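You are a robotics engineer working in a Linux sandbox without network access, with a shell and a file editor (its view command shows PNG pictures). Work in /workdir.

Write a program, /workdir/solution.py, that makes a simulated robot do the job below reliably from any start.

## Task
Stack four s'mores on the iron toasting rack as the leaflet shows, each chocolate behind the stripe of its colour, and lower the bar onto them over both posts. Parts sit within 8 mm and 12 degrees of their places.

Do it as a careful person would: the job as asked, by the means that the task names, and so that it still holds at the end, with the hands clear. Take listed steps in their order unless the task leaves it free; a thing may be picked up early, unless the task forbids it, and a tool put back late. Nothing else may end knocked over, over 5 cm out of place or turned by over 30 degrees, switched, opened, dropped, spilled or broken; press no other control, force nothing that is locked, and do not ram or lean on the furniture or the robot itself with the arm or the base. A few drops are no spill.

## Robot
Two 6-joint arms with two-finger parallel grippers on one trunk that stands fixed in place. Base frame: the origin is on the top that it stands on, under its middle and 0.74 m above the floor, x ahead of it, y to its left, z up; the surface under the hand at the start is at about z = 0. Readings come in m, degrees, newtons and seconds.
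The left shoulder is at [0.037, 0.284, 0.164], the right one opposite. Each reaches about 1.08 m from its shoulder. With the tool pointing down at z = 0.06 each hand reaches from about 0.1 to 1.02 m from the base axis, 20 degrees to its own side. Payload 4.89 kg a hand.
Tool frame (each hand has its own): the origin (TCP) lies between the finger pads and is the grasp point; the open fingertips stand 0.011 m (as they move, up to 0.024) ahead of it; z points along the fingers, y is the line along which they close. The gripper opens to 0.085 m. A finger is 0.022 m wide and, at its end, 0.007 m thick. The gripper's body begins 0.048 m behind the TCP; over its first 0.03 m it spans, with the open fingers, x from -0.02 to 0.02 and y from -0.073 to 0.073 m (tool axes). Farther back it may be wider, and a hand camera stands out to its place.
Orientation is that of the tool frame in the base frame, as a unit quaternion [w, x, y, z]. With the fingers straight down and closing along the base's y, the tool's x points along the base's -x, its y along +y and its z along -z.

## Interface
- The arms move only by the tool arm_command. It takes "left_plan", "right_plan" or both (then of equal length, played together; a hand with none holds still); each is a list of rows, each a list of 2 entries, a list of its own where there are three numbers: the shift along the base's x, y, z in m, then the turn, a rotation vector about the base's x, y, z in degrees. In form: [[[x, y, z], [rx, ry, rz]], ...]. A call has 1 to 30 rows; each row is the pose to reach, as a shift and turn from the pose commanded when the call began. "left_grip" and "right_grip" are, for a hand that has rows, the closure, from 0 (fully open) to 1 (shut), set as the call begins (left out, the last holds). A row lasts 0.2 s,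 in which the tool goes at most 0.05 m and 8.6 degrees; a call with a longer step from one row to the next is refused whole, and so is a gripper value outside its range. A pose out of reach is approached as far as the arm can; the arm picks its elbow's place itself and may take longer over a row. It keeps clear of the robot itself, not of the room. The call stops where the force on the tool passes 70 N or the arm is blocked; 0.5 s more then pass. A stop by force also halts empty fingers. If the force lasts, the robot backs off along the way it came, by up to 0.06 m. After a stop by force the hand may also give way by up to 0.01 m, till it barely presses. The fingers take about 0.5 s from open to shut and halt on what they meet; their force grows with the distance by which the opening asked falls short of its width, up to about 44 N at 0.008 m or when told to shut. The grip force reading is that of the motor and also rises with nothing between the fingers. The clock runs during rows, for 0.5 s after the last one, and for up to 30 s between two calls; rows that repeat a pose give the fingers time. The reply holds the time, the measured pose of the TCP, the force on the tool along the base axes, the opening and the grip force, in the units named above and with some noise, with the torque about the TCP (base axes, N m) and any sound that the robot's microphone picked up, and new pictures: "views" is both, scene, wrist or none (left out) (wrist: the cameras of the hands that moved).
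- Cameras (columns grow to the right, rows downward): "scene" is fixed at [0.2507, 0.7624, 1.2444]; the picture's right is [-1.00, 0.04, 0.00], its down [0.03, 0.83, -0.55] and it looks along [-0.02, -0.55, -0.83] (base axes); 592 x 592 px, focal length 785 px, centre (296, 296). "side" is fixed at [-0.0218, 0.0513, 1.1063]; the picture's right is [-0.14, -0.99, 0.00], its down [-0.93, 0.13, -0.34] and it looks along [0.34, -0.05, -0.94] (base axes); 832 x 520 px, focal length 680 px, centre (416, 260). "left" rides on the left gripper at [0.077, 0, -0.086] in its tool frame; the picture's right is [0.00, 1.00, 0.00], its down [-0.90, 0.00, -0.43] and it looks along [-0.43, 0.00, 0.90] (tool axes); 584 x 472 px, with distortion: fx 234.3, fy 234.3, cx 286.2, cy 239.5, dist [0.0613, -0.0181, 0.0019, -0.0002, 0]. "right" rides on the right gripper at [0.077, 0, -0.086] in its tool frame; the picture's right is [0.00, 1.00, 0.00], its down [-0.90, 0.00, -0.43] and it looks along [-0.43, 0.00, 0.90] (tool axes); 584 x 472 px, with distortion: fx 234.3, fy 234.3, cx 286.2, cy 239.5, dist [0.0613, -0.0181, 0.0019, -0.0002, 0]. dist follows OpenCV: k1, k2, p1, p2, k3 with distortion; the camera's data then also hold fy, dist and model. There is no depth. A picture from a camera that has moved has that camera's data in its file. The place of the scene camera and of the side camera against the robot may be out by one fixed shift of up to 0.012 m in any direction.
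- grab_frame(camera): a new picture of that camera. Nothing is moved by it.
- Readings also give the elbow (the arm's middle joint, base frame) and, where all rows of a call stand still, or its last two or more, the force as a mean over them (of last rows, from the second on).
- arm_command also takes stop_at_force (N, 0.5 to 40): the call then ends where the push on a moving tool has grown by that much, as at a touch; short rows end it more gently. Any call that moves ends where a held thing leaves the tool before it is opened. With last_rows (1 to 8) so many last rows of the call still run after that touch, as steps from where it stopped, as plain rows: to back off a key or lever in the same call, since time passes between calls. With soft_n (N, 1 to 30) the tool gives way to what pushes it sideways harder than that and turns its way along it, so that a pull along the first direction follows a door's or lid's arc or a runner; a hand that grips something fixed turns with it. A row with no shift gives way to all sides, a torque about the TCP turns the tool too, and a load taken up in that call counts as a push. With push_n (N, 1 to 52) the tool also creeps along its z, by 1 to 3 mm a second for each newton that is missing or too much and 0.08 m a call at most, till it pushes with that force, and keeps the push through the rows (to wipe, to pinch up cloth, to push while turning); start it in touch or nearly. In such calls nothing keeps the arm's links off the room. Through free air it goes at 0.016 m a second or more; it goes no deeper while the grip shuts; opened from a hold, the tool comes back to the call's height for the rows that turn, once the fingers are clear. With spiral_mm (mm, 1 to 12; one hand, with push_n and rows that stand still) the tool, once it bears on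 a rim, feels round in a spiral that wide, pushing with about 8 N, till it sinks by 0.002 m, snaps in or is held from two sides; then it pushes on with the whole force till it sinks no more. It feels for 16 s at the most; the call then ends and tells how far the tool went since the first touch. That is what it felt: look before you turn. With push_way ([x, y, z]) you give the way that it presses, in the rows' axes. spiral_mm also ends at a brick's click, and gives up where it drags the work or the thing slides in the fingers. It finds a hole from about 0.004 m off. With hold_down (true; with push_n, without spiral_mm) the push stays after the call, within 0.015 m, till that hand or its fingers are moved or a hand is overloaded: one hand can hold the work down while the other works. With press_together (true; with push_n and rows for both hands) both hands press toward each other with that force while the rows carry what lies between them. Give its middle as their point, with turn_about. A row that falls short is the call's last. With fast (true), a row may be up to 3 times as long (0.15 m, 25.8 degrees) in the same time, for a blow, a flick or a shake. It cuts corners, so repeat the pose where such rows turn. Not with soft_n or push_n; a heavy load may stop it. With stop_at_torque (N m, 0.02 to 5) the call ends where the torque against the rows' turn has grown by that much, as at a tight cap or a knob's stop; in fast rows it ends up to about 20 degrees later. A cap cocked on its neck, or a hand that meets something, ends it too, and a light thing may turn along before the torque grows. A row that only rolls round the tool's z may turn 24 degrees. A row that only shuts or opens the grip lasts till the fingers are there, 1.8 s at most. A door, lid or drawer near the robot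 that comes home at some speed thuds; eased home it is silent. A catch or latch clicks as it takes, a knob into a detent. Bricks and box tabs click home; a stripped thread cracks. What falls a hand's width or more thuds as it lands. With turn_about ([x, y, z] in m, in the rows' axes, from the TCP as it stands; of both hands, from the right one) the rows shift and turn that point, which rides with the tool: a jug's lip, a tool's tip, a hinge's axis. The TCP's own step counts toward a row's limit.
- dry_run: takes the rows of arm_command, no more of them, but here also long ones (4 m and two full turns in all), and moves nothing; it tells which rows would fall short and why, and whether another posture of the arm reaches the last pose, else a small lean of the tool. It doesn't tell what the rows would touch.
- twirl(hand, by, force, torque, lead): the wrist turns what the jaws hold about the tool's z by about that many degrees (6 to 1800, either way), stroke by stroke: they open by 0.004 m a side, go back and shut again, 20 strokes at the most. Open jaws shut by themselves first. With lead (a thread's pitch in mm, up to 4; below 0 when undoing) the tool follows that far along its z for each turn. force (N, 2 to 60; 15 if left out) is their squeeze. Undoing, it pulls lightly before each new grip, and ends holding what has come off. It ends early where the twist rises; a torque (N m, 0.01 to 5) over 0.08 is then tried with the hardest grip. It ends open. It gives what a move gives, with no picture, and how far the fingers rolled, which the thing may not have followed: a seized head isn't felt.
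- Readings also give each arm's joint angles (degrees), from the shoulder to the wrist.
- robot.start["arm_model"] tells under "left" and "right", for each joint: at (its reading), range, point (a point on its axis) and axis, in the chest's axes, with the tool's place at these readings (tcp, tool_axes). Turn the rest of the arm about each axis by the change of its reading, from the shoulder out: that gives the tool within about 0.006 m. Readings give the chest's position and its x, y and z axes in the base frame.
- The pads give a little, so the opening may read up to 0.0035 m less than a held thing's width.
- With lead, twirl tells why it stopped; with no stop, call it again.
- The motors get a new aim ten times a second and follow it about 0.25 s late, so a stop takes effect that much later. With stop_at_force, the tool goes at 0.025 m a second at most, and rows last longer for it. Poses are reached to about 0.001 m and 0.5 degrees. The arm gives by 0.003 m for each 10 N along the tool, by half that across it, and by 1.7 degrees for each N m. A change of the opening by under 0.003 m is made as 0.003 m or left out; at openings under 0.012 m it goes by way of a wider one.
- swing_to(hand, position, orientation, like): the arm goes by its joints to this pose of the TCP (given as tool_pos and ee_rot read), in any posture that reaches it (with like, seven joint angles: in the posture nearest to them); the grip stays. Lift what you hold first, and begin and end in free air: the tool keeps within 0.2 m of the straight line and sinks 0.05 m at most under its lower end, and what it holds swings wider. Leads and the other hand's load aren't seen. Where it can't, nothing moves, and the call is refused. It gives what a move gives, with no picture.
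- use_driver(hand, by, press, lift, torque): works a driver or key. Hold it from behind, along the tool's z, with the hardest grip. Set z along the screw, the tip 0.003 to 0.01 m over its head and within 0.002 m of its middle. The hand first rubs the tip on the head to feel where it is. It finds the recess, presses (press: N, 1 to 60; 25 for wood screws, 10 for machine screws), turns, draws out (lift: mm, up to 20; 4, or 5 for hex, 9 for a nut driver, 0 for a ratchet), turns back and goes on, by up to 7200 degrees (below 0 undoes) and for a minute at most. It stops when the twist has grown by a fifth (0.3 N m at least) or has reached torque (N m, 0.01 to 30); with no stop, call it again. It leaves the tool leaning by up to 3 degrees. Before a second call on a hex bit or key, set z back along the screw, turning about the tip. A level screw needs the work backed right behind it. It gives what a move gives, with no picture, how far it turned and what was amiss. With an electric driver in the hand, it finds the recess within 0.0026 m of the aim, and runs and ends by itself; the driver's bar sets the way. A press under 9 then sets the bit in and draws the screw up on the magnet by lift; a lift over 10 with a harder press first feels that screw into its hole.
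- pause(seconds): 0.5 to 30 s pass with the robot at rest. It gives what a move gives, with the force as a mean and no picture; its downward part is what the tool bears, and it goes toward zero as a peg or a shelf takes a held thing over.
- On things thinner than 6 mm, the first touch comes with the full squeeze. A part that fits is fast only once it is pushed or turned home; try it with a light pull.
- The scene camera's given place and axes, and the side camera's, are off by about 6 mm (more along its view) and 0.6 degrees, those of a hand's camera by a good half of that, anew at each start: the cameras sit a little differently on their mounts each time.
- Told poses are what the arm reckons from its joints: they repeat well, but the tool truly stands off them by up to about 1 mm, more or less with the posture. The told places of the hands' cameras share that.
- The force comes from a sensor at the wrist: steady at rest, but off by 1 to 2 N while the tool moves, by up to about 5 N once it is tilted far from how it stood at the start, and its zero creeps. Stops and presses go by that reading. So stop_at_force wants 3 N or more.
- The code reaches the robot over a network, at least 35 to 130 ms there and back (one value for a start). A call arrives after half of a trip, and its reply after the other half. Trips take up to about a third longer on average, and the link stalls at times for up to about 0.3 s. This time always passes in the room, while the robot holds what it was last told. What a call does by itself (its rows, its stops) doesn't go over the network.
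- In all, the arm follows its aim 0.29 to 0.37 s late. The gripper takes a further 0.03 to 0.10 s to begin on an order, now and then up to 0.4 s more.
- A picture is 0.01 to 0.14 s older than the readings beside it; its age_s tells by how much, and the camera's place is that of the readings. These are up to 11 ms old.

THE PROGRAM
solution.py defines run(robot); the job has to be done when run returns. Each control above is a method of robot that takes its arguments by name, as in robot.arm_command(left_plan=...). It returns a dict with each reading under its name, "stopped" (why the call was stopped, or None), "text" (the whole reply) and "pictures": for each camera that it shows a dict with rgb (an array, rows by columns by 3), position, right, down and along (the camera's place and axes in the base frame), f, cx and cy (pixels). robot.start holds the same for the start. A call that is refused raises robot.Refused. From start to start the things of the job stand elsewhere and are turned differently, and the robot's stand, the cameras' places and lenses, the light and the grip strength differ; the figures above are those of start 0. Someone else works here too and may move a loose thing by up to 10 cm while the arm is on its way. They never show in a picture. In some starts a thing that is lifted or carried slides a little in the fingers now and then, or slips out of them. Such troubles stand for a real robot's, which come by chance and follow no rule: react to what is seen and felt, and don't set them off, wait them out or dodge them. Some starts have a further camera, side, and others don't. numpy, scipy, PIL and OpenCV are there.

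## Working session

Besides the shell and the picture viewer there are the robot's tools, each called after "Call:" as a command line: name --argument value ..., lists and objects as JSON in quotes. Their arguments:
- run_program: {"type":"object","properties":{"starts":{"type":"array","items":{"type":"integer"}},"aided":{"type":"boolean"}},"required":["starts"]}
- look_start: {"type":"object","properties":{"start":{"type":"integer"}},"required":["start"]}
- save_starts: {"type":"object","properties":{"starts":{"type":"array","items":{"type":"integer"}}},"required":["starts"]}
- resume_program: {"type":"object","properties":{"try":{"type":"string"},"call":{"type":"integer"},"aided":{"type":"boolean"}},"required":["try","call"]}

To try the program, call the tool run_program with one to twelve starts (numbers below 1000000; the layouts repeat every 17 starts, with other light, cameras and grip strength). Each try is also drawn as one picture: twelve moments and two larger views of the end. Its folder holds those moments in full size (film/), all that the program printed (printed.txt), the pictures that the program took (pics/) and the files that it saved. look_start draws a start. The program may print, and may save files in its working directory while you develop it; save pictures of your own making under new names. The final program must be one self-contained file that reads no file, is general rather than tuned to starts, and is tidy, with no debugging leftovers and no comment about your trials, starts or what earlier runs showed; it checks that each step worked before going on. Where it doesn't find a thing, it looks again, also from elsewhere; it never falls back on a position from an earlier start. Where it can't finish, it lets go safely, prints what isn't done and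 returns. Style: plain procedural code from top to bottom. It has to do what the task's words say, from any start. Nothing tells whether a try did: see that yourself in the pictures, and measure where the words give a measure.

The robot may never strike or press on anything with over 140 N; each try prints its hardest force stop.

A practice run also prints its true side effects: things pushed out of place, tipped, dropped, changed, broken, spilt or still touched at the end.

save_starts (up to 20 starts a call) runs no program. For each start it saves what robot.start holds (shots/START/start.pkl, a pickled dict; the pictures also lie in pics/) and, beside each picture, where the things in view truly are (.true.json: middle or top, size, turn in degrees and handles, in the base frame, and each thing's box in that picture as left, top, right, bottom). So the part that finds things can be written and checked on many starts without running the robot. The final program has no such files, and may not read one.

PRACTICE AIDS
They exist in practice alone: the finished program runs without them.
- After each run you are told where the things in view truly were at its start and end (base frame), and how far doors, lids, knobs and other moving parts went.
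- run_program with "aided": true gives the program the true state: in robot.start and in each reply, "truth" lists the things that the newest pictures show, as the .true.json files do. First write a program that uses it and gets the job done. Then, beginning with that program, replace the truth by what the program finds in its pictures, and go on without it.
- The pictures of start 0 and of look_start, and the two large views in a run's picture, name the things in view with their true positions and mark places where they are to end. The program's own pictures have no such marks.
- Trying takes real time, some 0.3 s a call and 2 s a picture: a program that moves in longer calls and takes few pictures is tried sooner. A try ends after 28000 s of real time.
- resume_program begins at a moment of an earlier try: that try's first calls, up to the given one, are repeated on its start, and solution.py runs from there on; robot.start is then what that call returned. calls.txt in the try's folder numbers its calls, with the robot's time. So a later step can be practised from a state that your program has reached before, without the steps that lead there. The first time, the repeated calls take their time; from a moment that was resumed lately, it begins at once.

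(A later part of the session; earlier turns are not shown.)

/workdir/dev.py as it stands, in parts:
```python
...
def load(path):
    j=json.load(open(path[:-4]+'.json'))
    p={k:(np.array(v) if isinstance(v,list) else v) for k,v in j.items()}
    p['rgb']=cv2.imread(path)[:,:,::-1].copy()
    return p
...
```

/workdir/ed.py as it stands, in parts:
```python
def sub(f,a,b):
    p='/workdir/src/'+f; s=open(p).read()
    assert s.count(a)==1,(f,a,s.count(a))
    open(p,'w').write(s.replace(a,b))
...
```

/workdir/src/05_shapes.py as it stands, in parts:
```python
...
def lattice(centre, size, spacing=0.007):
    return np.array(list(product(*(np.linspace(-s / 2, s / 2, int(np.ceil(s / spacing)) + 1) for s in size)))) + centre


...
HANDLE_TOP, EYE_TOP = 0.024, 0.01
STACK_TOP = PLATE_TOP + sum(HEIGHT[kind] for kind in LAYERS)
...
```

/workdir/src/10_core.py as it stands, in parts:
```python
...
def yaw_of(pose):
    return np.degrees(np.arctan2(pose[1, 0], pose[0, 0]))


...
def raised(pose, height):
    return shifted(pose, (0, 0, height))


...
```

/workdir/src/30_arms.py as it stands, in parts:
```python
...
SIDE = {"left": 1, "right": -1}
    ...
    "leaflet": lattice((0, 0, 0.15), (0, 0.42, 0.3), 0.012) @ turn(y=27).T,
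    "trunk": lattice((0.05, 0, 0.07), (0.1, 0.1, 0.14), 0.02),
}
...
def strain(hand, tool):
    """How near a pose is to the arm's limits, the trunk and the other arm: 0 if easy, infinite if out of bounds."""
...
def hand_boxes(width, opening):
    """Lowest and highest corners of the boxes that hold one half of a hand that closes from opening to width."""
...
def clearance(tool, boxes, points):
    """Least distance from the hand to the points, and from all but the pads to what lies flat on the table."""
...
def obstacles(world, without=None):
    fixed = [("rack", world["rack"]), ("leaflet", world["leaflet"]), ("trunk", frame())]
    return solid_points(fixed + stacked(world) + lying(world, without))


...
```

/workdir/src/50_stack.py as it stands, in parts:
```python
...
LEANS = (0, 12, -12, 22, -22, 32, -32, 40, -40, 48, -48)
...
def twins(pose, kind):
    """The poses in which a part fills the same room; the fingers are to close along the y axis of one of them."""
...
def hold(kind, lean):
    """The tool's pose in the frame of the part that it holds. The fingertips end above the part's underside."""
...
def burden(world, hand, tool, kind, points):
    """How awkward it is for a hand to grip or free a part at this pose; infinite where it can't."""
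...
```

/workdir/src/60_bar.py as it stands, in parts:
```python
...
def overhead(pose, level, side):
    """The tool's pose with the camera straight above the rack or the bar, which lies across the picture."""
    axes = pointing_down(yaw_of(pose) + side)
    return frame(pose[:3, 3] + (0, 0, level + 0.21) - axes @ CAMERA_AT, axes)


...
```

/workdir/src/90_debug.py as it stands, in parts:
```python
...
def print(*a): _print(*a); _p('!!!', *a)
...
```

```bash
cd /workdir && cat src/40_survey.py src/60_bar.py
```

```text
# ---------------------------------------------------------------- the survey

# Rounds of camera stations: x, z and lean of both hands, y of the left and of the right one.
ROUNDS = ([(0.44, 0.25, 0, 0.42, -0.15), (0.44, 0.25, 0, 0.15, -0.42),
           (0.335, 0.22, 25, 0.15, -0.42), (0.335, 0.22, 25, 0.42, -0.15)],
          [(0.33, 0.24, 25, 0.56, -0.02), (0.35, 0.2, 12, 0.28, -0.28), (0.33, 0.24, 25, 0.02, -0.56),
           (0.46, 0.3, -10, 0.0, -0.56), (0.46, 0.3, -10, 0.29, -0.29), (0.46, 0.3, -10, 0.56, 0.0)])
GROOVE_FREE = [(x, y, 0.0035) for x, y in product((-0.012, -0.008, 0.008, 0.012), repeat=2)]


def still_there(views, pose, kind, least=0.66, share=None):
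    """A known thing's refined pose, or None where the views no longer show it there."""
    views = showing(views, pose, kind, share) if pose is not None else []
    if not views:
        return None
    fitted = slide_to_fit(views, pose, kind, (4, 3, 2))
    return fitted if gap(fitted, pose) < 0.004 and quality(views, fitted, kind) > least else None


def masked(view, bodies):
    """A view in which some things, given as kind and pose, are left out."""
    free = view["free"].copy()
    for kind, pose in bodies:
        for body, _, _ in SHAPES[kind]:
            blot(view, free, apply(pose, body))
    return dict(view, free=free)


def lock_on(view, rack):
    """The rack's pose as one view has it, whose camera may sit a centimetre off."""
    trials = [fit_pose([view], rack @ frame((x, y, 0)), SHAPES["rack"], (0.004, 0.004, 0.004, 0.5, 0.5, 1), (8, 5, 3))
              for x, y in product((-0.01, 0, 0.01), (-0.012, -0.006, 0, 0.006, 0.012))]
    return max(trials, key=lambda trial: likeness(view, trial, "rack"))


def calibrate(world, hand, views):
    """Finds how a hand's camera truly sits, from pictures of the rack taken with the hand turned three ways."""
    take_turn(world, hand)
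    outward = world["rack"][:2, 3] - arm_foot(hand)[:2]
    spot = arm_foot(hand)[:2] + outward * max(1, 0.3 / np.linalg.norm(outward))
    near = [look_from(world, {hand: frame((spot[0] + ahead, spot[1], 0.16), pointing_down(yaw))})[0]
            for yaw, ahead in ((-90, 0.01), (0, 0.07), (90, 0.01))]
    used = near + showing([view for view in views if view["hand"] == hand], world["rack"], "rack", 0.45)
    sigma = np.array([0.004] * 3 + [0.5] * 3 + [0.006, 0.006, 1.5])
    stripes = np.array([(x, y, PLATE_TOP) for x in BAYS for y in (STRIPE_Y, -STRIPE_Y)])
    seen = [project(view, apply(lock_on(view, world["rack"]), stripes)) for view in near]

    def scenes(d):
        rack = nudged(world["rack"], np.array([d[6], d[7], 0, 0, 0, d[8]]))
        return [(dict(view, pose=view["told"] @ frame(d[:3], turn(*d[3:6]))), rack, SHAPES["rack"]) for view in used]

    def misses(d):
        return np.concatenate([d / sigma] + [(project(view, apply(rack, stripes)) - pixels).ravel()
                                             for (view, rack, _), pixels in zip(scenes(d), seen)])

    d = fit(scenes, sigma, (5, 4, 3, 2, 2), least_squares(misses, 0 * sigma, x_scale=sigma, loss="soft_l1").x)
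    if min(likeness(view, rack, "rack") for view, rack, _ in scenes(d)[:3]) < 0.72:
        raise Trouble("the rack is not where it was seen")
    world["mounts"][hand], world["rack"] = frame(d[:3], turn(*d[3:6])), scenes(d)[0][1]
    views += near
    for view in views:
        view["pose"] = view["told"] @ world["mounts"].get(view["hand"], frame())


def read_stripes(world, views):
    """Notes which bays take white chocolate: the two with the lighter stripes."""
    along = np.linspace(-0.014, 0.014, 8)
    shades = [brightness(views, world["rack"], [(x + t, STRIPE_Y, PLATE_TOP) for t in along]) for x in BAYS]
    if not np.sort(shades)[2] > 1.15 * np.sort(shades)[1] or np.isnan(shades).any():
        raise Trouble("the colours of the stripes can't be told apart")
    world["white_bays"] = [shade > np.median(shades) for shade in shades]


def missing(world, kind):
    known = [thing["kind"] for thing in world["loose"]] + [known_kind for known_kind, _ in stacked(world)]
    return 4 * LAYERS.count(kind) - known.count(kind)


def recheck_loose(world, views):
    """Forgets the loose parts that are no longer where they were."""
    poses = [still_there(views, thing["pose"], thing["kind"]) for thing in world["loose"]]
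    world["loose"] = [dict(thing, pose=pose, views=views) for thing, pose in zip(world["loose"], poses)
                      if pose is not None]


def top_is_gone(world, views, stack):
    """Whether the views show the top of a stack without the part that was put there."""
    kind, pose = stack[-1]["kind"], world["rack"] @ stack[-1]["seat"]
    above = [(name, other) for name, other in lying(world) if other[2, 3] > pose[2, 3] - 0.005]
    views = showing([masked(view, above) for view in views], pose, kind, 0.4)
    return bool(views) and still_there(views, pose, kind, 0.45, 0.4) is None


def recheck_stacks(world, views):
    """Forgets the tops of stacks that are gone, and looks for them elsewhere."""
    while not any(missing(world, kind) for kind in HEIGHT):
        gone = [stack.pop() for stack in world["stacks"] if stack and top_is_gone(world, views, stack)]
        if not gone:
            return
        find_food(world, views)


def find_food(world, views):
    """Adds the parts that are not known yet to the loose ones."""
    for lift, kind in product((0, -0.015, 0.025), HEIGHT):
        if missing(world, kind):
            taken = [(thing["kind"], thing["pose"]) for thing in world["loose"]] + stacked(world)
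            for pose in find(views, kind, missing(world, kind), taken, lift):
                world["loose"].append({"kind": kind, "pose": pose, "views": views, "strayed": world["surveys"] > 1,
                                       "shade": brightness(views, pose, GROOVE_FREE)})
    shades = sorted(thing["shade"] for thing in world["loose"] if thing["kind"] == "chocolate")
    if len(shades) == 4:
        world["white_above"] = np.sqrt(shades[1] * shades[2])


def rough_rack(views):
    """The rack's pose from the one view that shows it best, or None."""
    guessed = [(score, view, guess) for view in views for score, guess in guesses(view, "rack", 0)]
    score, view, guess = max(guessed, key=lambda entry: entry[0], default=(0, None, None))
    return work_out([view], view, guess, "rack") if score > 1.2 else None


def find_again(views, pose, kind, hidden=(), lifts=(0,)):
    """The pose of the rack, the bar or the leaflet, which some things may partly hide; None if it isn't seen."""
    pose = still_there([masked(view, hidden) for view in views], pose, kind, 0.6, 0.15)
    searched = (found for lift in lifts for found in find(views, kind, 1, lift=lift))
    return next(searched, None) if pose is None else pose


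def survey(world):
    """Brings the knowledge of where things are up to date, looking from more places while any is missing."""
    views, rack, bar = [], None, world["bar"]
    dx, dy = 0.015 * turn(z=137 * world["surveys"])[:2, 0] * (world["surveys"] > 0)
    world["surveys"] += 1
    for stations in ROUNDS:
        for x, z, lean, *ys in stations:
            views += look_from(world, {hand: frame((x + dx, y + dy, z), pointing_down(0, lean))
                                       for hand, y in zip(SIDE, ys)})
        if len(world["mounts"]) < len(SIDE):
            world["rack"] = rough_rack(views)
            if world["rack"] is None:
                continue
            for hand in SIDE:
                calibrate(world, hand, views)
            park(world, "right")
        if world["leaflet"] is None:
            world["leaflet"] = find_again(views, None, "leaflet")
        bar["pose"] = find_again(views, bar["pose"], "bar", lifts=(0, 0.01, 0.03, STACK_TOP))
        rack = find_again(views, world["rack"], "rack", stacked(world))
        if rack is None:
            continue
        world["rack"] = rack
        if world["white_bays"] is None:
            read_stripes(world, views)
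        recheck_loose(world, views)
        find_food(world, views)
        recheck_stacks(world, views)
        if not (world["leaflet"] is None or bar["pose"] is None or any(missing(world, kind) for kind in HEIGHT)):
            break
    if rack is None:
        raise Trouble("the rack is not to be seen")


# ---------------------------------------------------------------- the bar

CAMERA_AT = np.array([0.077, 0, -0.086])
ENDS = np.array([(x, 0, 0) for x in POSTS])
# Shifts along and across the rack at which the eyes are offered to the posts, one after the other.
OFFERS = ((0, 0), (0, 0.002), (0, -0.002), (0.002, 0), (-0.002, 0), (0.002, 0.002), (-0.002, -0.002),
          (0.002, -0.002), (-0.002, 0.002))


def overhead(pose, level, side):
    """The tool's pose with the camera straight above the rack or the bar, which lies across the picture."""
    axes = pointing_down(yaw_of(pose) + side)
    return frame(pose[:3, 3] + (0, 0, level + 0.21) - axes @ CAMERA_AT, axes)


def ends_off(pose, goal):
    """How far each end of the bar is from its goal, in the goal's axes."""
    return apply(inverse(goal) @ pose, ENDS) - ENDS


def over_the_bays(world):
    points = solid_points([("bar", world["bar"]["pose"])])
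    return any(covered(world["rack"] @ seat(bay, 0), "cracker", points) for bay in range(len(BAYS)))


def plan_bar(world, goal):
    """The easiest way to take the bar to a pose, with both ends of the way seen from the same side."""
    bar, points, jobs = world["bar"], obstacles(world, world["bar"]), []
    if bar["pose"] is None:
        raise Trouble("the bar is not to be seen")
    for hand, lean, side, start in product(SIDE, LEANS[:5], (90, -90), twins(bar["pose"], "bar")):
        end = max(twins(goal, "bar"), key=lambda twin: twin[:3, 0] @ start[:3, 0])
        grip = hold("bar", lean)
        cost = sum(burden(world, hand, pose @ grip, "bar", points) + strain(hand, overhead(pose, EYE_TOP, side))
                   for pose in (start, end))
        jobs.append({"thing": bar, "hand": hand, "hold": grip, "from": start, "to": end, "side": side, "cost": cost})
    for job in sorted(jobs, key=lambda job: job["cost"]):
        if job["cost"] < np.inf and can_do(world, job):
            return job
    raise Trouble("neither arm can carry the bar")


def see_eyes(view, pose):
    """The bar's pose as the holes of its eyes tell it."""
    seen = fit_pose([view], pose, SHAPES["bar"], (0.003, 0.003, 0, 0, 0, 1))
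    seen = fit_pose([view], seen, SHAPES["eyes"], (0.002, 0.002, 0.001, 0, 0, 0.5), (3, 2, 2))
    if likeness(view, seen, "bar") < 0.55 or gap(seen, pose) > 0.005:
        raise Trouble("the bar is not where it was")
    return raised(seen, pose[2, 3] - seen[2, 3])


def pick_up_bar(world, job):
    """Grips the bar by its handle; gives the bar's pose in the tool's frame as the hand's camera has it."""
    hand, nominal = job["hand"], job["hold"]
    view, = look_from(world, {hand: overhead(job["from"], EYE_TOP, job["side"])})
    pose = see_eyes(view, job["from"])
    travel(world, {hand: raised(pose @ nominal, HOVER)}, WIDTH["bar"] + PLAY)
    see_again(look(world, hand), pose, "bar", 0.004)
    reach_down(world, job, pose)
    see_again(look(world, hand), pose, "bar", 0.004)
    close_on(world, job, pose, GRIP["bar"])
    # The flat pads square the handle up, so of its turns in the hand only that about the closing line is left.
    pitch = turn_of(job["hold"][:3, :3] @ nominal[:3, :3].T)[1]
    job["hold"] = frame(job["hold"][:3, 3] * (1, 0, 1), turn(y=pitch) @ nominal[:3, :3])
    return slide_of_bar(look(world, hand), job)


def slide_of_bar(view, job):
    """How far along its length the held bar seems to be from where it should be."""
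    expected = view["tool"] @ inverse(job["hold"])
    return (inverse(expected) @ see_again(view, expected, "bar", 0.015, 0.5))[0, 3]


def bar_off(world, job, goal):
    return ends_off(tool_pose(world, job["hand"]) @ inverse(job["hold"]), goal)


def thread(world, job, rack):
    """Feels both eyes onto the posts. An eye that lands on a tip stops the hand or tilts it."""
    hand = job["hand"]
    for shift in OFFERS:
        above = raised(rack @ frame((*shift, 0)), POST_TOP + 0.006)
        if lower(world, hand, above @ job["hold"]) > 0.003:
            raise Trouble("the bar met something above the posts")
        for _ in range(6):
            if np.abs(bar_off(world, job, above)[:, :2]).max() > 0.0007:
                follow(world, {hand: [above @ job["hold"]] * 2})
        lower(world, hand, raised(tool_pose(world, hand), -0.016))
        if bar_off(world, job, rack)[:, 2].max() < POST_TOP - 0.007:
            return
        lift(world, hand, 0.016)
    raise Trouble("the eyes do not go over the posts")


def put_bar_on(world):
    """Lowers the bar over both posts onto the s'mores."""
    job = plan_bar(world, raised(world["rack"], STACK_TOP))
    hand = job["hand"]
    view, = look_from(world, {hand: overhead(job["to"], POST_TOP - STACK_TOP, job["side"])})
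    rack = max(twins(see_rack(world, view), "bar"), key=lambda twin: twin[:3, 0] @ job["to"][:3, 0])
    at_first = pick_up_bar(world, job)
    view = carry(world, job, raised(rack, STACK_TOP))
    see_rack(world, view, [("bar", view["tool"] @ inverse(job["hold"]))])
    slide = slide_of_bar(view, job) - at_first
    if abs(slide) > 0.003:
        job["hold"] = shifted(job["hold"], (-slide, 0, 0))
    thread(world, job, rack)
    tool = tool_pose(world, hand)
    lower(world, hand, raised(tool, STACK_TOP - bar_off(world, job, rack)[:, 2].mean()))
    world["bar"]["pose"] = raised(rack, STACK_TOP)
    let_go(world, job)


def put_bar_aside(world):
    """Takes the bar off the rack and lays it where it lay at first."""
    job = plan_bar(world, world["bar_home"])
    pick_up_bar(world, job)
    carry(world, job, job["to"])
    lower(world, job["hand"], job["to"] @ job["hold"])
    world["bar"]["pose"] = job["to"]
    let_go(world, job)


def bar_is_on(world):
    """Whether, seen from above, the bar rests on the four s'mores with a post through each eye."""
    hand, tool = min(((hand, overhead(world["rack"], POST_TOP, side)) for hand, side in product(SIDE, (90, -90))),
                     key=lambda way: strain(*way) + (way[0] != world["hand"]))
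    take_turn(world, hand)
    view, = look_from(world, {hand: tool})
    goal = raised(see_rack(world, view), STACK_TOP)
    pose = fit_pose([view], goal, SHAPES["bar"], (0.003, 0.003, 0.003, 0, 0.5, 1))
    return (likeness(view, pose, "bar") > 0.55 and (np.abs(ends_off(pose, goal)) < (0.003, 0.003, 0.005)).all()
            and not any(top_is_gone(world, [view], stack) for stack in world["stacks"]))
```

```bash
cd /workdir && cat src/50_stack.py
```

```text
# ---------------------------------------------------------------- planning a move

GRIP = {"cracker": 0.0535, "chocolate": 0.0375, "marshmallow": 0.029, "bar": 0.008}
PLAY = 0.012
LEANS = (0, 12, -12, 22, -22, 32, -32, 40, -40, 48, -48)
HOVER = 0.04


def seat(bay, layer):
    """Where a part belongs, in the rack's frame."""
    below = sum(HEIGHT[kind] for kind in LAYERS[:layer])
    return frame((BAYS[bay], 0, PLATE_TOP + below + HEIGHT[LAYERS[layer]] / 2))


def suits(world, thing, bay):
    """Whether a part is the one that a bay needs next."""
    if LAYERS[len(world["stacks"][bay]):][:1] != (thing["kind"],):
        return False
    if thing["kind"] != "chocolate":
        return True
    return world["white_above"] is not None and (thing["shade"] > world["white_above"]) == world["white_bays"][bay]


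def twins(pose, kind):
    """The poses in which a part fills the same room; the fingers are to close along the y axis of one of them."""
    if kind != "marshmallow" or tilt_of(pose) < 1:
        step = {"marshmallow": 30, "bar": 180}.get(kind, 90)
        return [pose @ frame(rotation=turn(z=yaw)) for yaw in range(0, 360, step)]
    level = np.cross((0, 0, 1), pose[:3, 2])
    level /= np.linalg.norm(level)
    return [frame(pose[:3, 3], np.column_stack([np.cross(y, z), y, z]))
            for z in (pose[:3, 2], -pose[:3, 2]) for y in (level, -level)]


def hold(kind, lean):
    """The tool's pose in the frame of the part that it holds. The fingertips end above the part's underside."""
    axes = pointing_down(0, lean)
    if kind == "marshmallow":
        tips = 0.005 * axes[:, 2]
    else:
        underside = 0.005 if kind == "bar" else -HEIGHT[kind] / 2
        tips = np.array([0, 0, underside + 0.0005 + 0.011 * abs(axes[2, 0])])
    return frame(tips - tip_depth(WIDTH[kind]) * axes[:, 2], axes)


def digging(world, tool, kind):
    """How deep the fingertips would stand in the table or in the rack's plate."""
    tips = apply(tool, [(x, side * (WIDTH[kind] / 2 + y), tip_depth(WIDTH[kind]))
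                        for x, y, side in product((-0.011, 0, 0.011), (0, 0.013), (-1, 1))])
    on_plate = (np.abs(apply(inverse(world["rack"]), tips)[:, :2] - (0, -0.005)) < (0.197, 0.049)).all(1)
    return max((on_plate * PLATE_TOP - tips[:, 2]).max(), 0)


def ruled_out(world, hand, tool):
    """Whether this arm could not reach such a pose before, or the fingers of either hand met something there."""
    return (any(hand == who and gap(tool, pose) < 0.015 and np.abs(tool - pose)[:3, :3].max() < 0.1
                for who, pose in world["refused"])
            or any(gap(tool, pose) < 0.01 and np.abs(np.diag(tool[:3, :3].T @ pose[:3, :3])).min() > 0.99
                   for pose in world["blocked"]))


def burden(world, hand, tool, kind, points):
    """How awkward it is for a hand to grip or free a part at this pose; infinite where it can't."""
    lean = np.degrees(np.arccos(np.clip(-tool[2, 2], -1, 1)))
    cost = strain(hand, tool) + (lean / 15) ** 2 if lean < 63 else np.inf
    if cost == np.inf or ruled_out(world, hand, tool):
        return np.inf
    room = clearance(tool, hand_boxes(WIDTH[kind], WIDTH[kind] + PLAY), points)
    return cost + 600 * max(0.007 - room, 0) + 2000 * digging(world, tool, kind) if room > 0 else np.inf


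def ways(world, kind, pose, points, crosswise=None):
    """For each hand and lean, the cost and the best twin of a pose. The fingers had best close along crosswise."""
    best, poses = {}, twins(pose, kind)
    points = points[np.linalg.norm(points - pose[:3, 3], axis=1) < 0.36]
    for hand, lean in product(SIDE, LEANS):
        grip = hold(kind, lean)
        costs = [burden(world, hand, twin @ grip, kind, points)
                 + (0 if crosswise is None else 3 - 3 * abs(twin[:3, 1] @ crosswise)) for twin in poses]
        best[hand, lean] = min(costs), poses[int(np.argmin(costs))]
    return best


def job_table(world, things, goals, allowed):
    """The cheapest job that takes a thing (row) to a goal (column), for the pairs that are allowed and free."""
    kind, jobs = things[0]["kind"], {}
    around = [obstacles(world, thing) for thing in things]
    picks = [ways(world, kind, thing["pose"], points) for thing, points in zip(things, around)]
    for column, goal in enumerate(goals):
        nearest = int(np.argmin([gap(thing["pose"], goal) for thing in things]))
        places = ways(world, kind, goal, around[nearest], goal[:3, 1])
        for row, (thing, pick) in enumerate(zip(things, picks)):
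            costs = {way: pick[way][0] + places[way][0] + 0.5 * (way[0] != world["hand"]) for way in pick}
            hand, lean = way = min(costs, key=costs.get)
            free = not any(covered(pose, kind, around[row]) for pose in (goal, thing["pose"]))
            if costs[way] < np.inf and free and allowed(thing, column):
                jobs[row, column] = {"thing": thing, "hand": hand, "hold": hold(kind, lean), "from": pick[way][1],
                                     "to": places[way][1], "cost": costs[way], "bay": None}
    return jobs


def plan(world, layer):
    """The next job of a layer, chosen so that those that are left stay easy; None if there is none."""
    kind = LAYERS[layer]
    things = [thing for thing in world["loose"] if thing["kind"] == kind]
    bays = [bay for bay, stack in enumerate(world["stacks"]) if len(stack) == layer]
    if not things:
        return None
    jobs = job_table(world, things, [world["rack"] @ seat(bay, layer) for bay in bays],
                     lambda thing, column: suits(world, thing, bays[column]))
    costs = np.full((len(things), len(bays)), 1000.0)
    for cell, job in jobs.items():
        # A part that has strayed may lie on others, so it goes first.
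        costs[cell] = job["cost"] - 20 * job["thing"]["strayed"]
    chosen = min(zip(*linear_sum_assignment(costs)), key=lambda cell: costs[cell])
    if chosen in jobs:
        return dict(jobs[chosen], bay=bays[chosen[1]])
    # No grip serves at both ends: the part first goes to a spot that another one has left, to be gripped anew.
    spots = [pose for name, pose in world["spots"] if name == kind]
    jobs = job_table(world, things, spots, lambda thing, column: not thing.get("regripped"))
    return min(jobs.values(), key=lambda job: job["cost"], default=None)


def loaded_boxes(kind, grip):
    """The boxes of a hand with one more for the part that it holds."""
    points = apply(inverse(grip), SOLIDS[kind])
    return np.concatenate([hand_boxes(WIDTH[kind], WIDTH[kind]), [[points.min(0), points.max(0)]]])


def can_do(world, job):
    """Whether the arm has a way to the part and on to its place; a pose that it lacks is noted as refused."""
    hand, thing = job["hand"], job["thing"]
    take_turn(world, hand)
    start = here = tool_pose(world, hand)
    path = []
    for end in ("from", "to"):
        tool = job[end] @ job["hold"]
        boxes = hand_boxes(0.03, WIDE_OPEN) if end == "from" else loaded_boxes(thing["kind"], job["hold"])
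        leg = route(world, hand, here, raised(tool, HOVER), boxes, thing if end == "to" else None)
        if leg:
            path += [leg[k] for k in np.linspace(0, len(leg) - 1, 10).astype(int)] + [tool]
        if not leg or "fall short" in world["robot"].dry_run(**{hand + "_plan": rows_of(start, path)})["text"]:
            world["refused"].append((hand, tool))
            return False
        here = raised(tool, HOVER)
    return True


# ---------------------------------------------------------------- taking and leaving things

def soft_opening(world, hand, aim):
    """An opening near aim that the fingers reach in one go, tried in the air: a second step dents soft food."""
    asked = aim
    for _ in range(6):
        landed = set_fingers(world, hand, asked)
        set_fingers(world, hand, WIDTH["marshmallow"] + PLAY)
        if -0.0007 < landed - asked < -0.00015:
            break
        asked = landed + 0.0003 if landed < aim + 0.0008 else landed - 0.0007
    return asked


def reach_down(world, job, pose):
    """Lowers the open fingers round a thing."""
    kind, tool = job["thing"]["kind"], pose @ job["hold"]
    if lower(world, job["hand"], tool) > (0.008 if kind == "marshmallow" else 0.002):
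        world["blocked"].append(tool)
        raise Trouble(f"the fingers met something beside the {kind}")


def close_on(world, job, pose, opening):
    """Grips the thing at this pose, which the fingers bring to their middle, and notes how it is held."""
    hand, thing = job["hand"], job["thing"]
    set_fingers(world, hand, opening)
    tool = tool_pose(world, hand)
    job["hold"] = inverse(shifted(pose, tool[:3, 1] * ((tool[:3, 3] - pose[:3, 3]) @ tool[:3, 1]))) @ tool
    job["back"], thing["pose"], world["job"] = tool, pose, job
    if world["now"][hand + "_grasp_force"] < (0.25 if thing["kind"] == "marshmallow" else 2):
        thing["misses"] = thing.get("misses", 0) + 1
        raise Trouble(f"the fingers missed the {thing['kind']}")


def see_in_hand(view, job):
    """The pose of the thing between the fingers, or None where it isn't seen there."""
    kind, expected = job["thing"]["kind"], view["tool"] @ inverse(job["hold"])
    firm, slid = (fit_pose([view], expected, SHAPES[kind], (0.003, 0.003, z, 0, 0, 0), (8, 5, 3, 2))
                  for z in (0, 0.003))
    pose = slid if likeness(view, slid, kind) > likeness(view, firm, kind) + 0.12 else firm
    return pose if likeness(view, pose, kind) > 0.5 else None


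def holding(world, job):
    """Whether the thing is still between the fingers; a marshmallow gives too little force to go by."""
    force = world["now"][job["hand"] + "_grasp_force"]
    if job["thing"]["kind"] == "marshmallow":
        return force > 0.6 or see_in_hand(look(world, job["hand"]), job) is not None
    return force > 2


def carry(world, job, goal):
    """Takes the held thing to just above a pose and gives the view from there."""
    hand, thing = job["hand"], job["thing"]
    path = route(world, hand, tool_pose(world, hand), raised(goal @ job["hold"], HOVER),
                 loaded_boxes(thing["kind"], job["hold"]), thing)
    if not path:
        raise Trouble(f"there is no clear way for the {thing['kind']}")
    move(world, {hand: path})
    if not holding(world, job):
        raise Trouble(f"the {thing['kind']} has slipped out of the fingers")
    return look(world, hand)


def let_go(world, job):
    """Opens the fingers and draws the hand back."""
    set_fingers(world, job["hand"], WIDTH[job["thing"]["kind"]] + PLAY)
    world["job"] = None
    lift(world, job["hand"], HOVER)


# ---------------------------------------------------------------- stacking

def see_rack(world, view, held=()):
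    """The rack's pose in a view from above it."""
    view = masked(view, stacked(world) + list(held))
    rack = fit_pose([view], world["rack"], SHAPES["rack"], (0.0005, 0.0005, 0, 0, 0, 0.1), (4, 3, 2))
    if likeness(view, rack, "rack") < 0.55 or gap(rack, world["rack"]) > 0.003:
        raise Trouble("the rack has moved")
    return rack


def see_again(view, pose, kind, within, least=0.55):
    """A part's pose in a view from close by, where it is about where it should be."""
    tried = []
    for radius, count in ((0, 1), (0.006, 6), (0.013, 10), (0.02, 14)):
        if radius < 2.5 * within and max((score for score, _ in tried), default=0) < 0.75:
            fits = [slide_to_fit([view], shifted(pose, shift), kind) for shift in disc((0, 0, 0), radius, count)]
            tried += [(likeness(view, fitted, kind), fitted) for fitted in fits]
    score, seen = max(tried, key=lambda entry: entry[0])
    if score < least or gap(seen, pose) > within:
        raise Trouble(f"the {kind} is not where it was")
    return seen


def pick_up(world, job):
    """Looks at a part from above and from between the fingers, and grips it."""
    hand, thing, kind = job["hand"], job["thing"], job["thing"]["kind"]
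    travel(world, {hand: raised(job["from"] @ job["hold"], HOVER)}, WIDTH[kind] + PLAY)
    opening = GRIP[kind]
    if kind == "marshmallow":
        opening = soft_opening(world, hand, opening - 0.0008 * min(thing.get("misses", 0), 3))
    view = look(world, hand)
    pose = see_again(view, job["from"], kind, 0.01)
    pose = settle(showing(thing["views"], pose, kind) + [view], job["from"], kind)
    pose = see_again(view, min(twins(pose, kind), key=lambda twin: np.abs(twin - job["from"]).sum()), kind, 0.003)
    reach_down(world, job, pose)
    close_on(world, job, see_again(look(world, hand), pose, kind, 0.003, 0.45), opening)


def nearest_twin(goal, pose, kind):
    """The goal, turned about the vertical to that of its twins which is nearest to the pose."""
    off = wrap(yaw_of(pose) - yaw_of(goal))
    return goal @ frame(rotation=turn(z=off if kind == "marshmallow" else 90 * round(off / 90)))


def set_down(world, job, layer):
    """Carries the held part to its goal, sets it down there and notes its pose as seen afterwards."""
    hand, thing, kind = job["hand"], job["thing"], job["thing"]["kind"]
    view = carry(world, job, job["to"])
    pose = see_in_hand(view, job)
    if pose is None:
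        raise Trouble(f"the {kind} has slid in the fingers")
    goal = job["to"] if job["bay"] is None else see_rack(world, view, [(kind, pose)]) @ seat(job["bay"], layer)
    goal = nearest_twin(goal, pose, kind)
    slide = max((view["tool"] @ inverse(job["hold"]))[2, 3] - pose[2, 3], 0)
    if lower(world, hand, raised(goal, 0.0005) @ inverse(raised(pose, slide)) @ view["tool"]) > slide + 0.004:
        raise Trouble(f"the {kind} met something above its place")
    thing["pose"] = goal
    let_go(world, job)
    view = look(world, hand)
    thing.update(pose=see_again(view, goal, kind, 0.012), views=[view], regripped=job["bay"] is None)


def accept(world, thing):
    """Counts a loose part as stacked if it sits well on a bay that needs it."""
    local = inverse(world["rack"]) @ thing["pose"]
    for bay, stack in enumerate(world["stacks"]):
        if suits(world, thing, bay):
            goal = seat(bay, len(stack))
            if (gap(local, goal) < 0.005 and abs(local[2, 3] - goal[2, 3]) < 0.003 and tilt_of(local) < 1
                    and (thing["kind"] == "marshmallow" or abs(wrap(yaw_of(local), 90)) < 7)):
                stack.append(dict(thing, seat=local))
                world["loose"] = [other for other in world["loose"] if other is not thing]


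def layers_done(world):
    return min(len(stack) for stack in world["stacks"])


def next_job(world, layer):
    """The next job that an arm can do."""
    for _ in range(150):
        job = plan(world, layer)
        if job is None:
            break
        if can_do(world, job):
            return job
    world["blocked"].clear()
    raise Trouble(f"no {LAYERS[layer]} can be brought to the rack")


def stack_layer(world):
    """Puts the next layer on all four bays."""
    layer = layers_done(world)
    for _ in range(12):
        job = next_job(world, layer)
        pick_up(world, job)
        set_down(world, job, layer)
        accept(world, job["thing"])
        if tilt_of(job["from"]) < 1 and not job["thing"]["strayed"]:
            world["spots"].append((LAYERS[layer], job["from"]))
        if layers_done(world) > layer:
            return
    raise Trouble("the parts do not stay in their places")
```

```bash
cd /workdir && cat src/70_run.py src/90_debug.py lib.py ed.py; ls runs shots | head -150 | tr '\n' ' '
```

```text
# ---------------------------------------------------------------- the job

def clear_hands(world):
    """Puts back what a hand still holds, and takes both hands out of the way."""
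    job = world["job"]
    if job and holding(world, job):
        hand, thing = job["hand"], job["thing"]
        path = route(world, hand, tool_pose(world, hand), raised(job["back"], HOVER),
                     loaded_boxes(thing["kind"], job["hold"]), thing)
        if path and gap(tool_pose(world, hand), job["back"]) > 0.003:
            follow(world, {hand: path})
        lower(world, hand, job["back"])
    if job:
        let_go(world, job)
    for hand in sorted(SIDE, key=lambda hand: hand != world["hand"]):
        park(world, hand)


def next_stage(world):
    """Surveys the table and does the stage that is due; tells whether the job is done."""
    survey(world)
    for thing in sorted(world["loose"], key=lambda thing: thing["pose"][2, 3]):
        accept(world, thing)
    complete = layers_done(world) == len(LAYERS)
    if over_the_bays(world):
        if complete and bar_is_on(world):
            return True
        put_bar_aside(world)
        return False
    if world["bar_home"] is None:
        world["bar_home"] = world["bar"]["pose"]
    if not complete:
        stack_layer(world)
        return False
    put_bar_on(world)
    return bar_is_on(world)


def run(robot):
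    world = {"robot": robot, "now": dict(robot.start), "mounts": {}, "surveys": 0, "hand": "left", "job": None,
             "refused": [], "blocked": [], "spots": [],
             "rack": None, "leaflet": None, "bar": {"kind": "bar", "pose": None}, "bar_home": None,
             "loose": [], "stacks": [[] for _ in BAYS], "white_bays": None, "white_above": None}
    done = False
    for _ in range(24):
        try:
            done = done or next_stage(world)
        except (Trouble, robot.Refused) as trouble:
            print(f"Looking again, as {trouble}.")
        try:
            clear_hands(world)
            if done:
                print("The four s'mores are stacked and the bar is on them.")
                return
        except (Trouble, robot.Refused) as trouble:
            print(f"The hands are not clear yet, as {trouble}.")
    print(f"Not done: the bays hold {[len(stack) for stack in world['stacks']]} of {len(LAYERS)} parts each, "
          f"and the bar is {'' if done else 'not '}on.")


# ======== DEVELOPMENT ONLY
import time, pickle, functools, traceback
np.set_printoptions(precision=1, suppress=True, linewidth=200)
_T0 = time.time(); _LOG = []; _W = {}
_print = print; _TXT = []
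def _p(*a): _TXT.append(' '.join(map(str, (f"[{time.time()-_T0:4.0f}s t={_W['w']['now']['t']:.0f}]", *a))))
def print(*a): _print(*a); _p('!!!', *a)
def _f(P): return None if P is None else f"({P[0,3]*1e3:.1f},{P[1,3]*1e3:.1f},{P[2,3]*1e3:.1f} yaw {yaw_of(P):.1f} tilt {tilt_of(P):.0f})"
def _wrap(name, after=None, before=None):
    f = globals()[name]
    def g(*a, **k):
        if before: before(*a, **k)
        r = f(*a, **k)
        if after: after(r, *a, **k)
        return r
    globals()[name] = g
def _truth(P, kind):
    n = {'rack': 'iron', 'cracker': 'graham', 'chocolate': 'choc', 'marshmallow': 'marsh', 'bar': 'bar'}[kind]
    T = [t for t in _W.get('truth') or [] if n in t['name']]
    if not T: return ''
    t = min(T, key=lambda t: np.linalg.norm(P[:3, 3] - t['centre']))
    return f" TRUTH-est {(t['centre']-P[:3,3])*1e3} yaw {wrap(t['yaw']-yaw_of(P),90):.1f} tilt {t['tilt']}"
def _view(r, hand, p, tool, opening, mount):
    r['id'] = len(_LOG)
    w = _W['w']
    _LOG.append(dict(hand=hand, picture={k: v for k, v in p.items() if k != 'rgb'}, png=cv2.imencode('.png', p['rgb'])[1], tool=tool,
                     opening=opening, truth=_W.get('truth'), t=w['now']['t'], notes=[]))
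_wrap('make_view', _view)
def _note(view, *a): _LOG[view['id']]['notes'].append(a)
def _surveyed(r, w):
    n = len(w['loose']); old = _W.get('loose', [])
    new = [t for t in w['loose'] if not any(np.abs(t['pose'] - o).max() < 0.01 and gap(t['pose'], o) < 0.002 for o in old)]
    _W['loose'] = [t['pose'] for t in w['loose']]
    _p('SURVEY to view', len(_LOG), 'rack', _f(w['rack']), 'bar', _f(w['bar']['pose']), 'leaflet', _f(w['leaflet']), 'white', w['white_bays'], 'stacks', [len(s) for s in w['stacks']], 'loose', n, 'missing', [missing(w, k) for k in HEIGHT], ''.join(f"\n   {t['kind']} {_f(t['pose'])} {t['shade']:.0f}" for t in new))
_wrap('survey', _surveyed, lambda w: _W.update(w=w))
_wrap('calibrate', lambda r, w, h, v: _p('calibrated', h, w['mounts'][h][:3, 3] * 1e3, turn_of(w['mounts'][h][:3, :3]), _f(w['rack'])))
_wrap('can_do', lambda r, w, j: _p('JOB' if r else 'refused', j['hand'], j['thing']['kind'], _f(j['from']), '-> bay', j.get('bay'), _f(j['to']), 'lean', round(tilt_of(j['hold']))))
_wrap('lower', lambda r, w, h, g: _p('  lowered: left %.1f' % (r * 1e3), (w['now']['stopped'] or '')[:60], 'off', (tool_pose(w, h)[:3, 3] - g[:3, 3]) * 1e3, 'F', w['now'][h + '_force'], 'T', w['now'][h + '_wrist_torque']))
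_wrap('soft_opening', lambda r, w, h, a: _p('  soft %.1f' % (r * 1e3)))
_wrap('close_on', lambda r, w, j, p, o: _p('  gripped %.1f' % (o * 1e3), w['now'][j['hand'] + '_grip_width'], w['now'][j['hand'] + '_grasp_force'], 'F', w['now'][j['hand'] + '_force']))
_see_again = see_again
def see_again(view, pose, kind, within, least=0.55):
    _note(view, 'again', kind, pose, within)
    try:
        s = _see_again(view, pose, kind, within, least)
    except Trouble:
        s = slide_to_fit([view], pose, kind)
        _p('  see FAILED', view['id'], (s[:3, 3] - pose[:3, 3]) * 1e3, 'like %.2f' % likeness(view, s, kind), _truth(pose, kind))
        raise
    _p('  see', view['id'], (s[:3, 3] - pose[:3, 3]) * 1e3, 'yaw %.1f like %.2f' % (wrap(yaw_of(s) - yaw_of(pose)), likeness(view, s, kind)), _truth(s, kind))
    return s
def _inhand(r, v, j):
    kind, e = j['thing']['kind'], v['tool'] @ inverse(j['hold']); _note(v, 'hand', kind, e)
    if r is None: _p('  in hand NONE', v['id'], 'like %.2f' % likeness(v, e, kind), _truth(e, kind))
    else: _p('  in hand', v['id'], (r[:3, 3] - e[:3, 3]) @ v['tool'][:3, :3] * 1e3, 'tilt %.1f like %.2f' % (tilt_of(r), likeness(v, r, kind)), 'grip', _W['w']['now'][v['hand'] + '_grasp_force'], _truth(r, kind))
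_wrap('see_in_hand', _inhand)
def _rack(w, v, held=()):
    _note(v, 'rack', w['rack'], stacked(w) + list(held)); m = masked(v, stacked(w) + list(held))
    r = fit_pose([m], w['rack'], SHAPES["rack"], (0.0005, 0.0005, 0, 0, 0, 0.1), (4, 3, 2))
    _p('  rack', (r[:3, 3] - w['rack'][:3, 3]) * 1e3, '%.2f like %.2f' % (yaw_of(r) - yaw_of(w['rack']), likeness(m, r, 'rack')))
_wrap('see_rack', None, _rack)
def _still(r, views, pose, kind, least=0.66, share=None):
    if pose is None: return
    V = showing(views, pose, kind, share); q = quality(V, pose if r is None else r, kind)
    if r is None or q < least + 0.1: _p('  still', kind, _f(pose), 'views', len(V), 'q %.2f of %.2f' % (q, least), 'GONE' if r is None else '')
_wrap('still_there', _still)
_wrap('see_eyes', lambda r, v, p: _p('  eyes', v['id'], ends_off(r, p)[:, :2].ravel() * 1e3, 'like %.2f %.2f' % (likeness(v, r, 'bar'), likeness(v, r, 'eyes'))), lambda v, p: _note(v, 'eyes', p))
_wrap('bar_off', lambda r, w, j, g: _p('  bar off', r.ravel() * 1e3))
_wrap('ends_off', lambda r, p, g: traceback.extract_stack()[-3].name == 'bar_is_on' and _p('  final ends', r.ravel() * 1e3))
_wrap('bar_is_on', lambda r, w: _p('bar_is_on', r))
_run = run
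class _Robot:
    def __init__(s, r): s.r = r; s.start = r.start
    def __getattr__(s, n): return getattr(s.r, n)
    def dry_run(s, **k):
        r = s.r.dry_run(**k)
        if 'short' in r['text']: _p('  dry:', r['text'][:230])
        return r
    def grab_frame(s, **k):
        r = s.r.grab_frame(**k); _W['truth'] = r.get('truth')
        return r
_wrap('holding', lambda r, w, j: r or _p('  not holding', w['now'][j['hand'] + '_grasp_force'], w['now'][j['hand'] + '_grip_width']))
def run(robot):
    robot = _Robot(robot)
    try:
        _run(robot)
    except Exception:
        print(traceback.format_exc())
    w = {k: v for k, v in _W['w'].items() if k not in ('robot', 'now', 'job')}
    for t in w['loose'] + sum(w['stacks'], []): t.pop('views', None)
    pickle.dump((_LOG, w), open('log.pkl', 'wb'))
    _p('end')
    open('log.txt', 'w').write('\n'.join(_TXT) + '\n')
import glob
for _f in sorted(glob.glob('/workdir/src/[0-8]*.py')): exec(compile(open(_f).read(),_f,'exec'))
import dev,mont,time,pickle
np.set_printoptions(precision=2,suppress=True,linewidth=170)
def tool(S,h): q=S[h+'_ee_rot']; return frame(S[h+'_tool_pos'],Rotation.from_quat([*q[1:],q[0]]).as_matrix())
CAL=pickle.load(open('/workdir/cal.pkl','rb'))
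def data(calibrated=True,only=None):
    for s,f in dev.runs():
        if (calibrated and s<30) or (only and s not in only): continue
        st,L,T=dev.getlog(f)
        V=[dict(make_view(h,p,tool(S,h),S[h+'_grip_width'],CAL[s,h][0] if calibrated else np.eye(4)),tag=tag,hand=h) for tag,h,S,p,tr in L]
        yield s,V,T
def draw(v,pose,shape,im=None,k=1,col=(255,0,0)):
    if im is None: im=cv2.resize(v['rgb'].astype(np.uint8),None,fx=k,fy=k,interpolation=cv2.INTER_CUBIC)
    for b,_,sp in shape:
        p,n=outline(v,pose,b,sp/2)
        for q in (project(v,apply(pose,p))+0.5)*k-0.5: cv2.circle(im,tuple(np.round(q).astype(int)),0,col,-1)
    return im
def patch(v,pose,z,hx,hy,res):
    g=np.stack(np.meshgrid(np.arange(-hx,hx,res),-np.arange(-hy,hy,res),[z]),-1)[:,:,0]
    return sample(v['rgb'],project(v,apply(pose,g))).clip(0,255).astype(np.uint8)
def crop(v,pose,shape,half=50,k=3):
    im=draw(v,pose,shape,k=k); c=(project(v,pose[:3,3])*k).astype(int); h=half*k
    im=cv2.copyMakeBorder(im,h,h,h,h,0); c=np.clip(c,0,[584*k,472*k]); return im[c[1]:c[1]+2*h,c[0]:c[0]+2*h,::-1].copy()
def runlog(run):
    L,w=pickle.load(open(glob.glob(f'/workdir/runs/{run}*/log.pkl')[0],'rb'))
    V=[]
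    for i,e in enumerate(L):
        p=dict(e['picture'],rgb=cv2.imdecode(e['png'],1))
        V.append(dict(make_view(e['hand'],p,e['tool'],e['opening'],w['mounts'].get(e['hand'],np.eye(4))),id=i,notes=e['notes'],truth=e['truth'],t=e['t'],opening=e['opening']))
    return V,w
def sheet(ims,cols,out='v/a.png',k=1):
    ims=list(ims)+[np.zeros_like(ims[0])]*(-len(ims)%cols)
    im=np.vstack([np.hstack(ims[i:i+cols]) for i in range(0,len(ims),cols)])
    cv2.imwrite(out,cv2.resize(im,None,fx=k,fy=k,interpolation=cv2.INTER_AREA))
def bgr(v): return v['rgb'].astype(np.uint8)[:,:,::-1]
def sub(f,a,b):
    p='/workdir/src/'+f; s=open(p).read()
    assert s.count(a)==1,(f,a,s.count(a))
    open(p,'w').write(s.replace(a,b))
def between(f,a,b,new):
    p='/workdir/src/'+f; s=open(p).read()
    i=s.index(a); j=s.index(b,i) if b else len(s)
    open(p,'w').write(s[:i]+new+s[j:])
runs: 002_start0 003_start0 004_start0 005_start19 005_start24 006_start34 006_start35 006_start37 006_start39 006_start41 006_start43 006_start44 006_start47 006_start48 006_start49 007_start43 007_start47 008_start37 008_start41 008_start43 008_start44 008_start47 008_start48 009_start51 009_start52 009_start55 009_start56 009_start57 009_start59 009_start62 009_start63 009_start66 009_start67 010_start44 010_start56 010_start59 010_start63 011_start44 011_start56 012_start44 012_start56 012_start59 013_start44 013_start47 013_start56 013_start63 014_start48 015_start70 015_start71 015_start75 015_start77 015_start81 015_start82 016_start75 017_start41 017_start70 017_start75 017_start85 017_start86 017_start89  shots: 0 1 10 11 12 13 14 15 16 2 3 4 5 6 7 8 9 
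```

```bash
cd /workdir && cp -r src src_bak2 && python3 - <<'E'
from ed import *
sub('30_arms.py','''"trunk": lattice((0.05, 0, 0.07), (0.1, 0.1, 0.14), 0.02),''','''"trunk": lattice((0.04, 0, 0.058), (0.08, 0.09, 0.116), 0.015),''')
E
cat > /tmp/a.py <<'E'
from lib import *
for run in ('017_start75','017_start41'):
    L,w=pickle.load(open(f'/workdir/runs/{run}/log.pkl','rb'))
    print(run, w['rack'][:3,3], yaw_of(w['rack']), w['bar']['pose'][:3,3], yaw_of(w['bar']['pose']), len(w['refused']), len(w['blocked']))
    pts=obstacles(w,w['bar'])
    goal=raised(w['rack'],STACK_TOP)
    for hand in SIDE:
        for lean in LEANS[:5]:
            g=hold('bar',lean)
            print(hand,lean,[ (round(burden(w,hand,p@g,'bar',pts),1), round(strain(hand,p@g),1), round(1e3*clearance(p@g,hand_boxes(0.018,0.03),pts),1)) for p in twins(goal,'bar')+twins(w['bar']['pose'],'bar')])
        print('overhead',[round(strain(hand,overhead(p,EYE_TOP,s)),1) for p in (goal,w['bar']['pose']) for s in (90,-90)])
E
PYTHONPATH=. python3 /tmp/a.py; grep -E "JOB|refused|!!!" runs/017_start75/log.txt | tail -8
```

```text
[2193s t=1194] !!! Looking again, as neither arm can carry the bar.
[2227s t=1221] !!! Looking again, as neither arm can carry the bar.
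[2262s t=1247] !!! Looking again, as neither arm can carry the bar.
[2300s t=1274] !!! Looking again, as neither arm can carry the bar.
[2337s t=1300] !!! Looking again, as neither arm can carry the bar.
[2380s t=1327] !!! Looking again, as neither arm can carry the bar.
[2410s t=1354] !!! Looking again, as neither arm can carry the bar.
[2420s t=1364] !!! Not done: the bays hold [4, 4, 4, 4] of 4 parts each, and the bar is not on.Traceback (most recent call last):
  File "/tmp/a.py", line 1, in <module>
    from lib import *
  File "/workdir/lib.py", line 2, in <module>
    for _f in sorted(glob.glob('/workdir/src/[0-8]*.py')): exec(compile(open(_f).read(),_f,'exec'))
                                                           ~~~~^^^^^^^^^^^^^^^^^^^^^^^^^^^^^^^^^^^^
  File "/workdir/src/00_head.py", line 9, in <module>
    import cv2
ModuleNotFoundError: No module named 'cv2'
```

```bash
cd /workdir && echo $PYTHONPATH; python3 - < /tmp/a.py
```

```text
017_start75 [ 0.15 -0.02  0.  ] 78.50422945388554 [ 0.33 -0.02  0.  ] 104.75448369974332 1 0
left 0 [(np.float64(0.9), np.float64(0.0), np.float64(5.5)), (np.float64(0.9), np.float64(0.0), np.float64(5.5)), (np.float64(0.3), np.float64(0.3), np.float64(23.5)), (np.float64(0.0), np.float64(0.0), np.float64(23.5))]
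left 12 [(np.float64(1.8), np.float64(0.0), np.float64(5.1)), (np.float64(1.8), np.float64(0.0), np.float64(5.1)), (np.float64(0.8), np.float64(0.1), np.float64(21.7)), (np.float64(0.6), np.float64(0.0), np.float64(21.7))]
left -12 [(np.float64(1.8), np.float64(0.1), np.float64(5.1)), (np.float64(1.8), np.float64(0.0), np.float64(5.1)), (np.float64(1.2), np.float64(0.6), np.float64(21.7)), (np.float64(0.6), np.float64(0.0), np.float64(21.7))]
left 22 [(np.float64(3.7), np.float64(0.0), np.float64(4.4)), (np.float64(3.7), np.float64(0.1), np.float64(4.5)), (np.float64(2.2), np.float64(0.0), np.float64(19.2)), (np.float64(2.2), np.float64(0.0), np.float64(19.2))]
left -22 [(np.float64(4.1), np.float64(0.4), np.float64(4.5)), (np.float64(3.7), np.float64(0.0), np.float64(4.4)), (np.float64(3.1), np.float64(1.0), np.float64(19.2)), (np.float64(2.2), np.float64(0.0), np.float64(19.2))]
overhead [np.float64(2.9), np.float64(0.0), np.float64(0.0), np.float64(0.0)]
right 0 [(np.float64(0.9), np.float64(0.0), np.float64(5.5)), (np.float64(2.6), np.float64(1.7), np.float64(5.5)), (np.float64(0.0), np.float64(0.0), np.float64(23.5)), (np.float64(0.0), np.float64(0.0), np.float64(23.5))]
right 12 [(np.float64(1.8), np.float64(0.0), np.float64(5.1)), (np.float64(3.0), np.float64(1.2), np.float64(5.1)), (np.float64(0.6), np.float64(0.0), np.float64(21.7)), (np.float64(0.6), np.float64(0.0), np.float64(21.7))]
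right -12 [(np.float64(1.8), np.float64(0.0), np.float64(5.1)), (np.float64(3.9), np.float64(2.2), np.float64(5.1)), (np.float64(0.6), np.float64(0.0), np.float64(21.7)), (np.float64(0.6), np.float64(0.0), np.float64(21.7))]
right 22 [(np.float64(3.7), np.float64(0.0), np.float64(4.4)), (np.float64(4.6), np.float64(0.9), np.float64(4.5)), (np.float64(2.2), np.float64(0.0), np.float64(19.2)), (np.float64(2.2), np.float64(0.0), np.float64(19.2))]
right -22 [(np.float64(3.7), np.float64(0.0), np.float64(4.5)), (np.float64(6.3), np.float64(2.6), np.float64(4.4)), (np.float64(2.2), np.float64(0.0), np.float64(19.2)), (np.float64(2.2), np.float64(0.0), np.float64(19.2))]
overhead [np.float64(2.9), np.float64(0.0), np.float64(0.4), np.float64(0.0)]
017_start41 [ 0.15 -0.02  0.  ] 78.40346931516339 [ 0.33 -0.02  0.  ] 104.6713912452137 1 0
left 0 [(np.float64(0.9), np.float64(0.0), np.float64(5.5)), (np.float64(0.9), np.float64(0.0), np.float64(5.5)), (np.float64(0.3), np.float64(0.3), np.float64(23.5)), (np.float64(0.0), np.float64(0.0), np.float64(23.5))]
left 12 [(np.float64(1.7), np.float64(0.0), np.float64(5.3)), (np.float64(1.8), np.float64(0.0), np.float64(5.1)), (np.float64(0.8), np.float64(0.1), np.float64(21.7)), (np.float64(0.6), np.float64(0.0), np.float64(21.7))]
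left -12 [(np.float64(1.8), np.float64(0.1), np.float64(5.1)), (np.float64(1.7), np.float64(0.0), np.float64(5.3)), (np.float64(1.2), np.float64(0.6), np.float64(21.7)), (np.float64(0.6), np.float64(0.0), np.float64(21.7))]
left 22 [(np.float64(3.5), np.float64(0.0), np.float64(4.7)), (np.float64(3.7), np.float64(0.1), np.float64(4.5)), (np.float64(2.2), np.float64(0.0), np.float64(19.2)), (np.float64(2.2), np.float64(0.0), np.float64(19.2))]
left -22 [(np.float64(4.1), np.float64(0.4), np.float64(4.5)), (np.float64(3.5), np.float64(0.0), np.float64(4.7)), (np.float64(3.1), np.float64(1.0), np.float64(19.2)), (np.float64(2.2), np.float64(0.0), np.float64(19.2))]
overhead [np.float64(2.8), np.float64(0.0), np.float64(0.0), np.float64(0.0)]
right 0 [(np.float64(0.9), np.float64(0.0), np.float64(5.5)), (np.float64(2.6), np.float64(1.7), np.float64(5.5)), (np.float64(0.0), np.float64(0.0), np.float64(23.5)), (np.float64(0.0), np.float64(0.0), np.float64(23.5))]
right 12 [(np.float64(1.7), np.float64(0.0), np.float64(5.3)), (np.float64(3.0), np.float64(1.2), np.float64(5.1)), (np.float64(0.6), np.float64(0.0), np.float64(21.7)), (np.float64(0.6), np.float64(0.0), np.float64(21.7))]
right -12 [(np.float64(1.8), np.float64(0.0), np.float64(5.1)), (np.float64(3.8), np.float64(2.2), np.float64(5.3)), (np.float64(0.6), np.float64(0.0), np.float64(21.7)), (np.float64(0.6), np.float64(0.0), np.float64(21.7))]
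right 22 [(np.float64(3.5), np.float64(0.0), np.float64(4.7)), (np.float64(4.6), np.float64(0.9), np.float64(4.5)), (np.float64(2.2), np.float64(0.0), np.float64(19.2)), (np.float64(2.2), np.float64(0.0), np.float64(19.2))]
right -22 [(np.float64(3.7), np.float64(0.0), np.float64(4.5)), (np.float64(6.1), np.float64(2.6), np.float64(4.7)), (np.float64(2.2), np.float64(0.0), np.float64(19.2)), (np.float64(2.2), np.float64(0.0), np.float64(19.2))]
overhead [np.float64(2.8), np.float64(0.0), np.float64(0.4), np.float64(0.0)]
```

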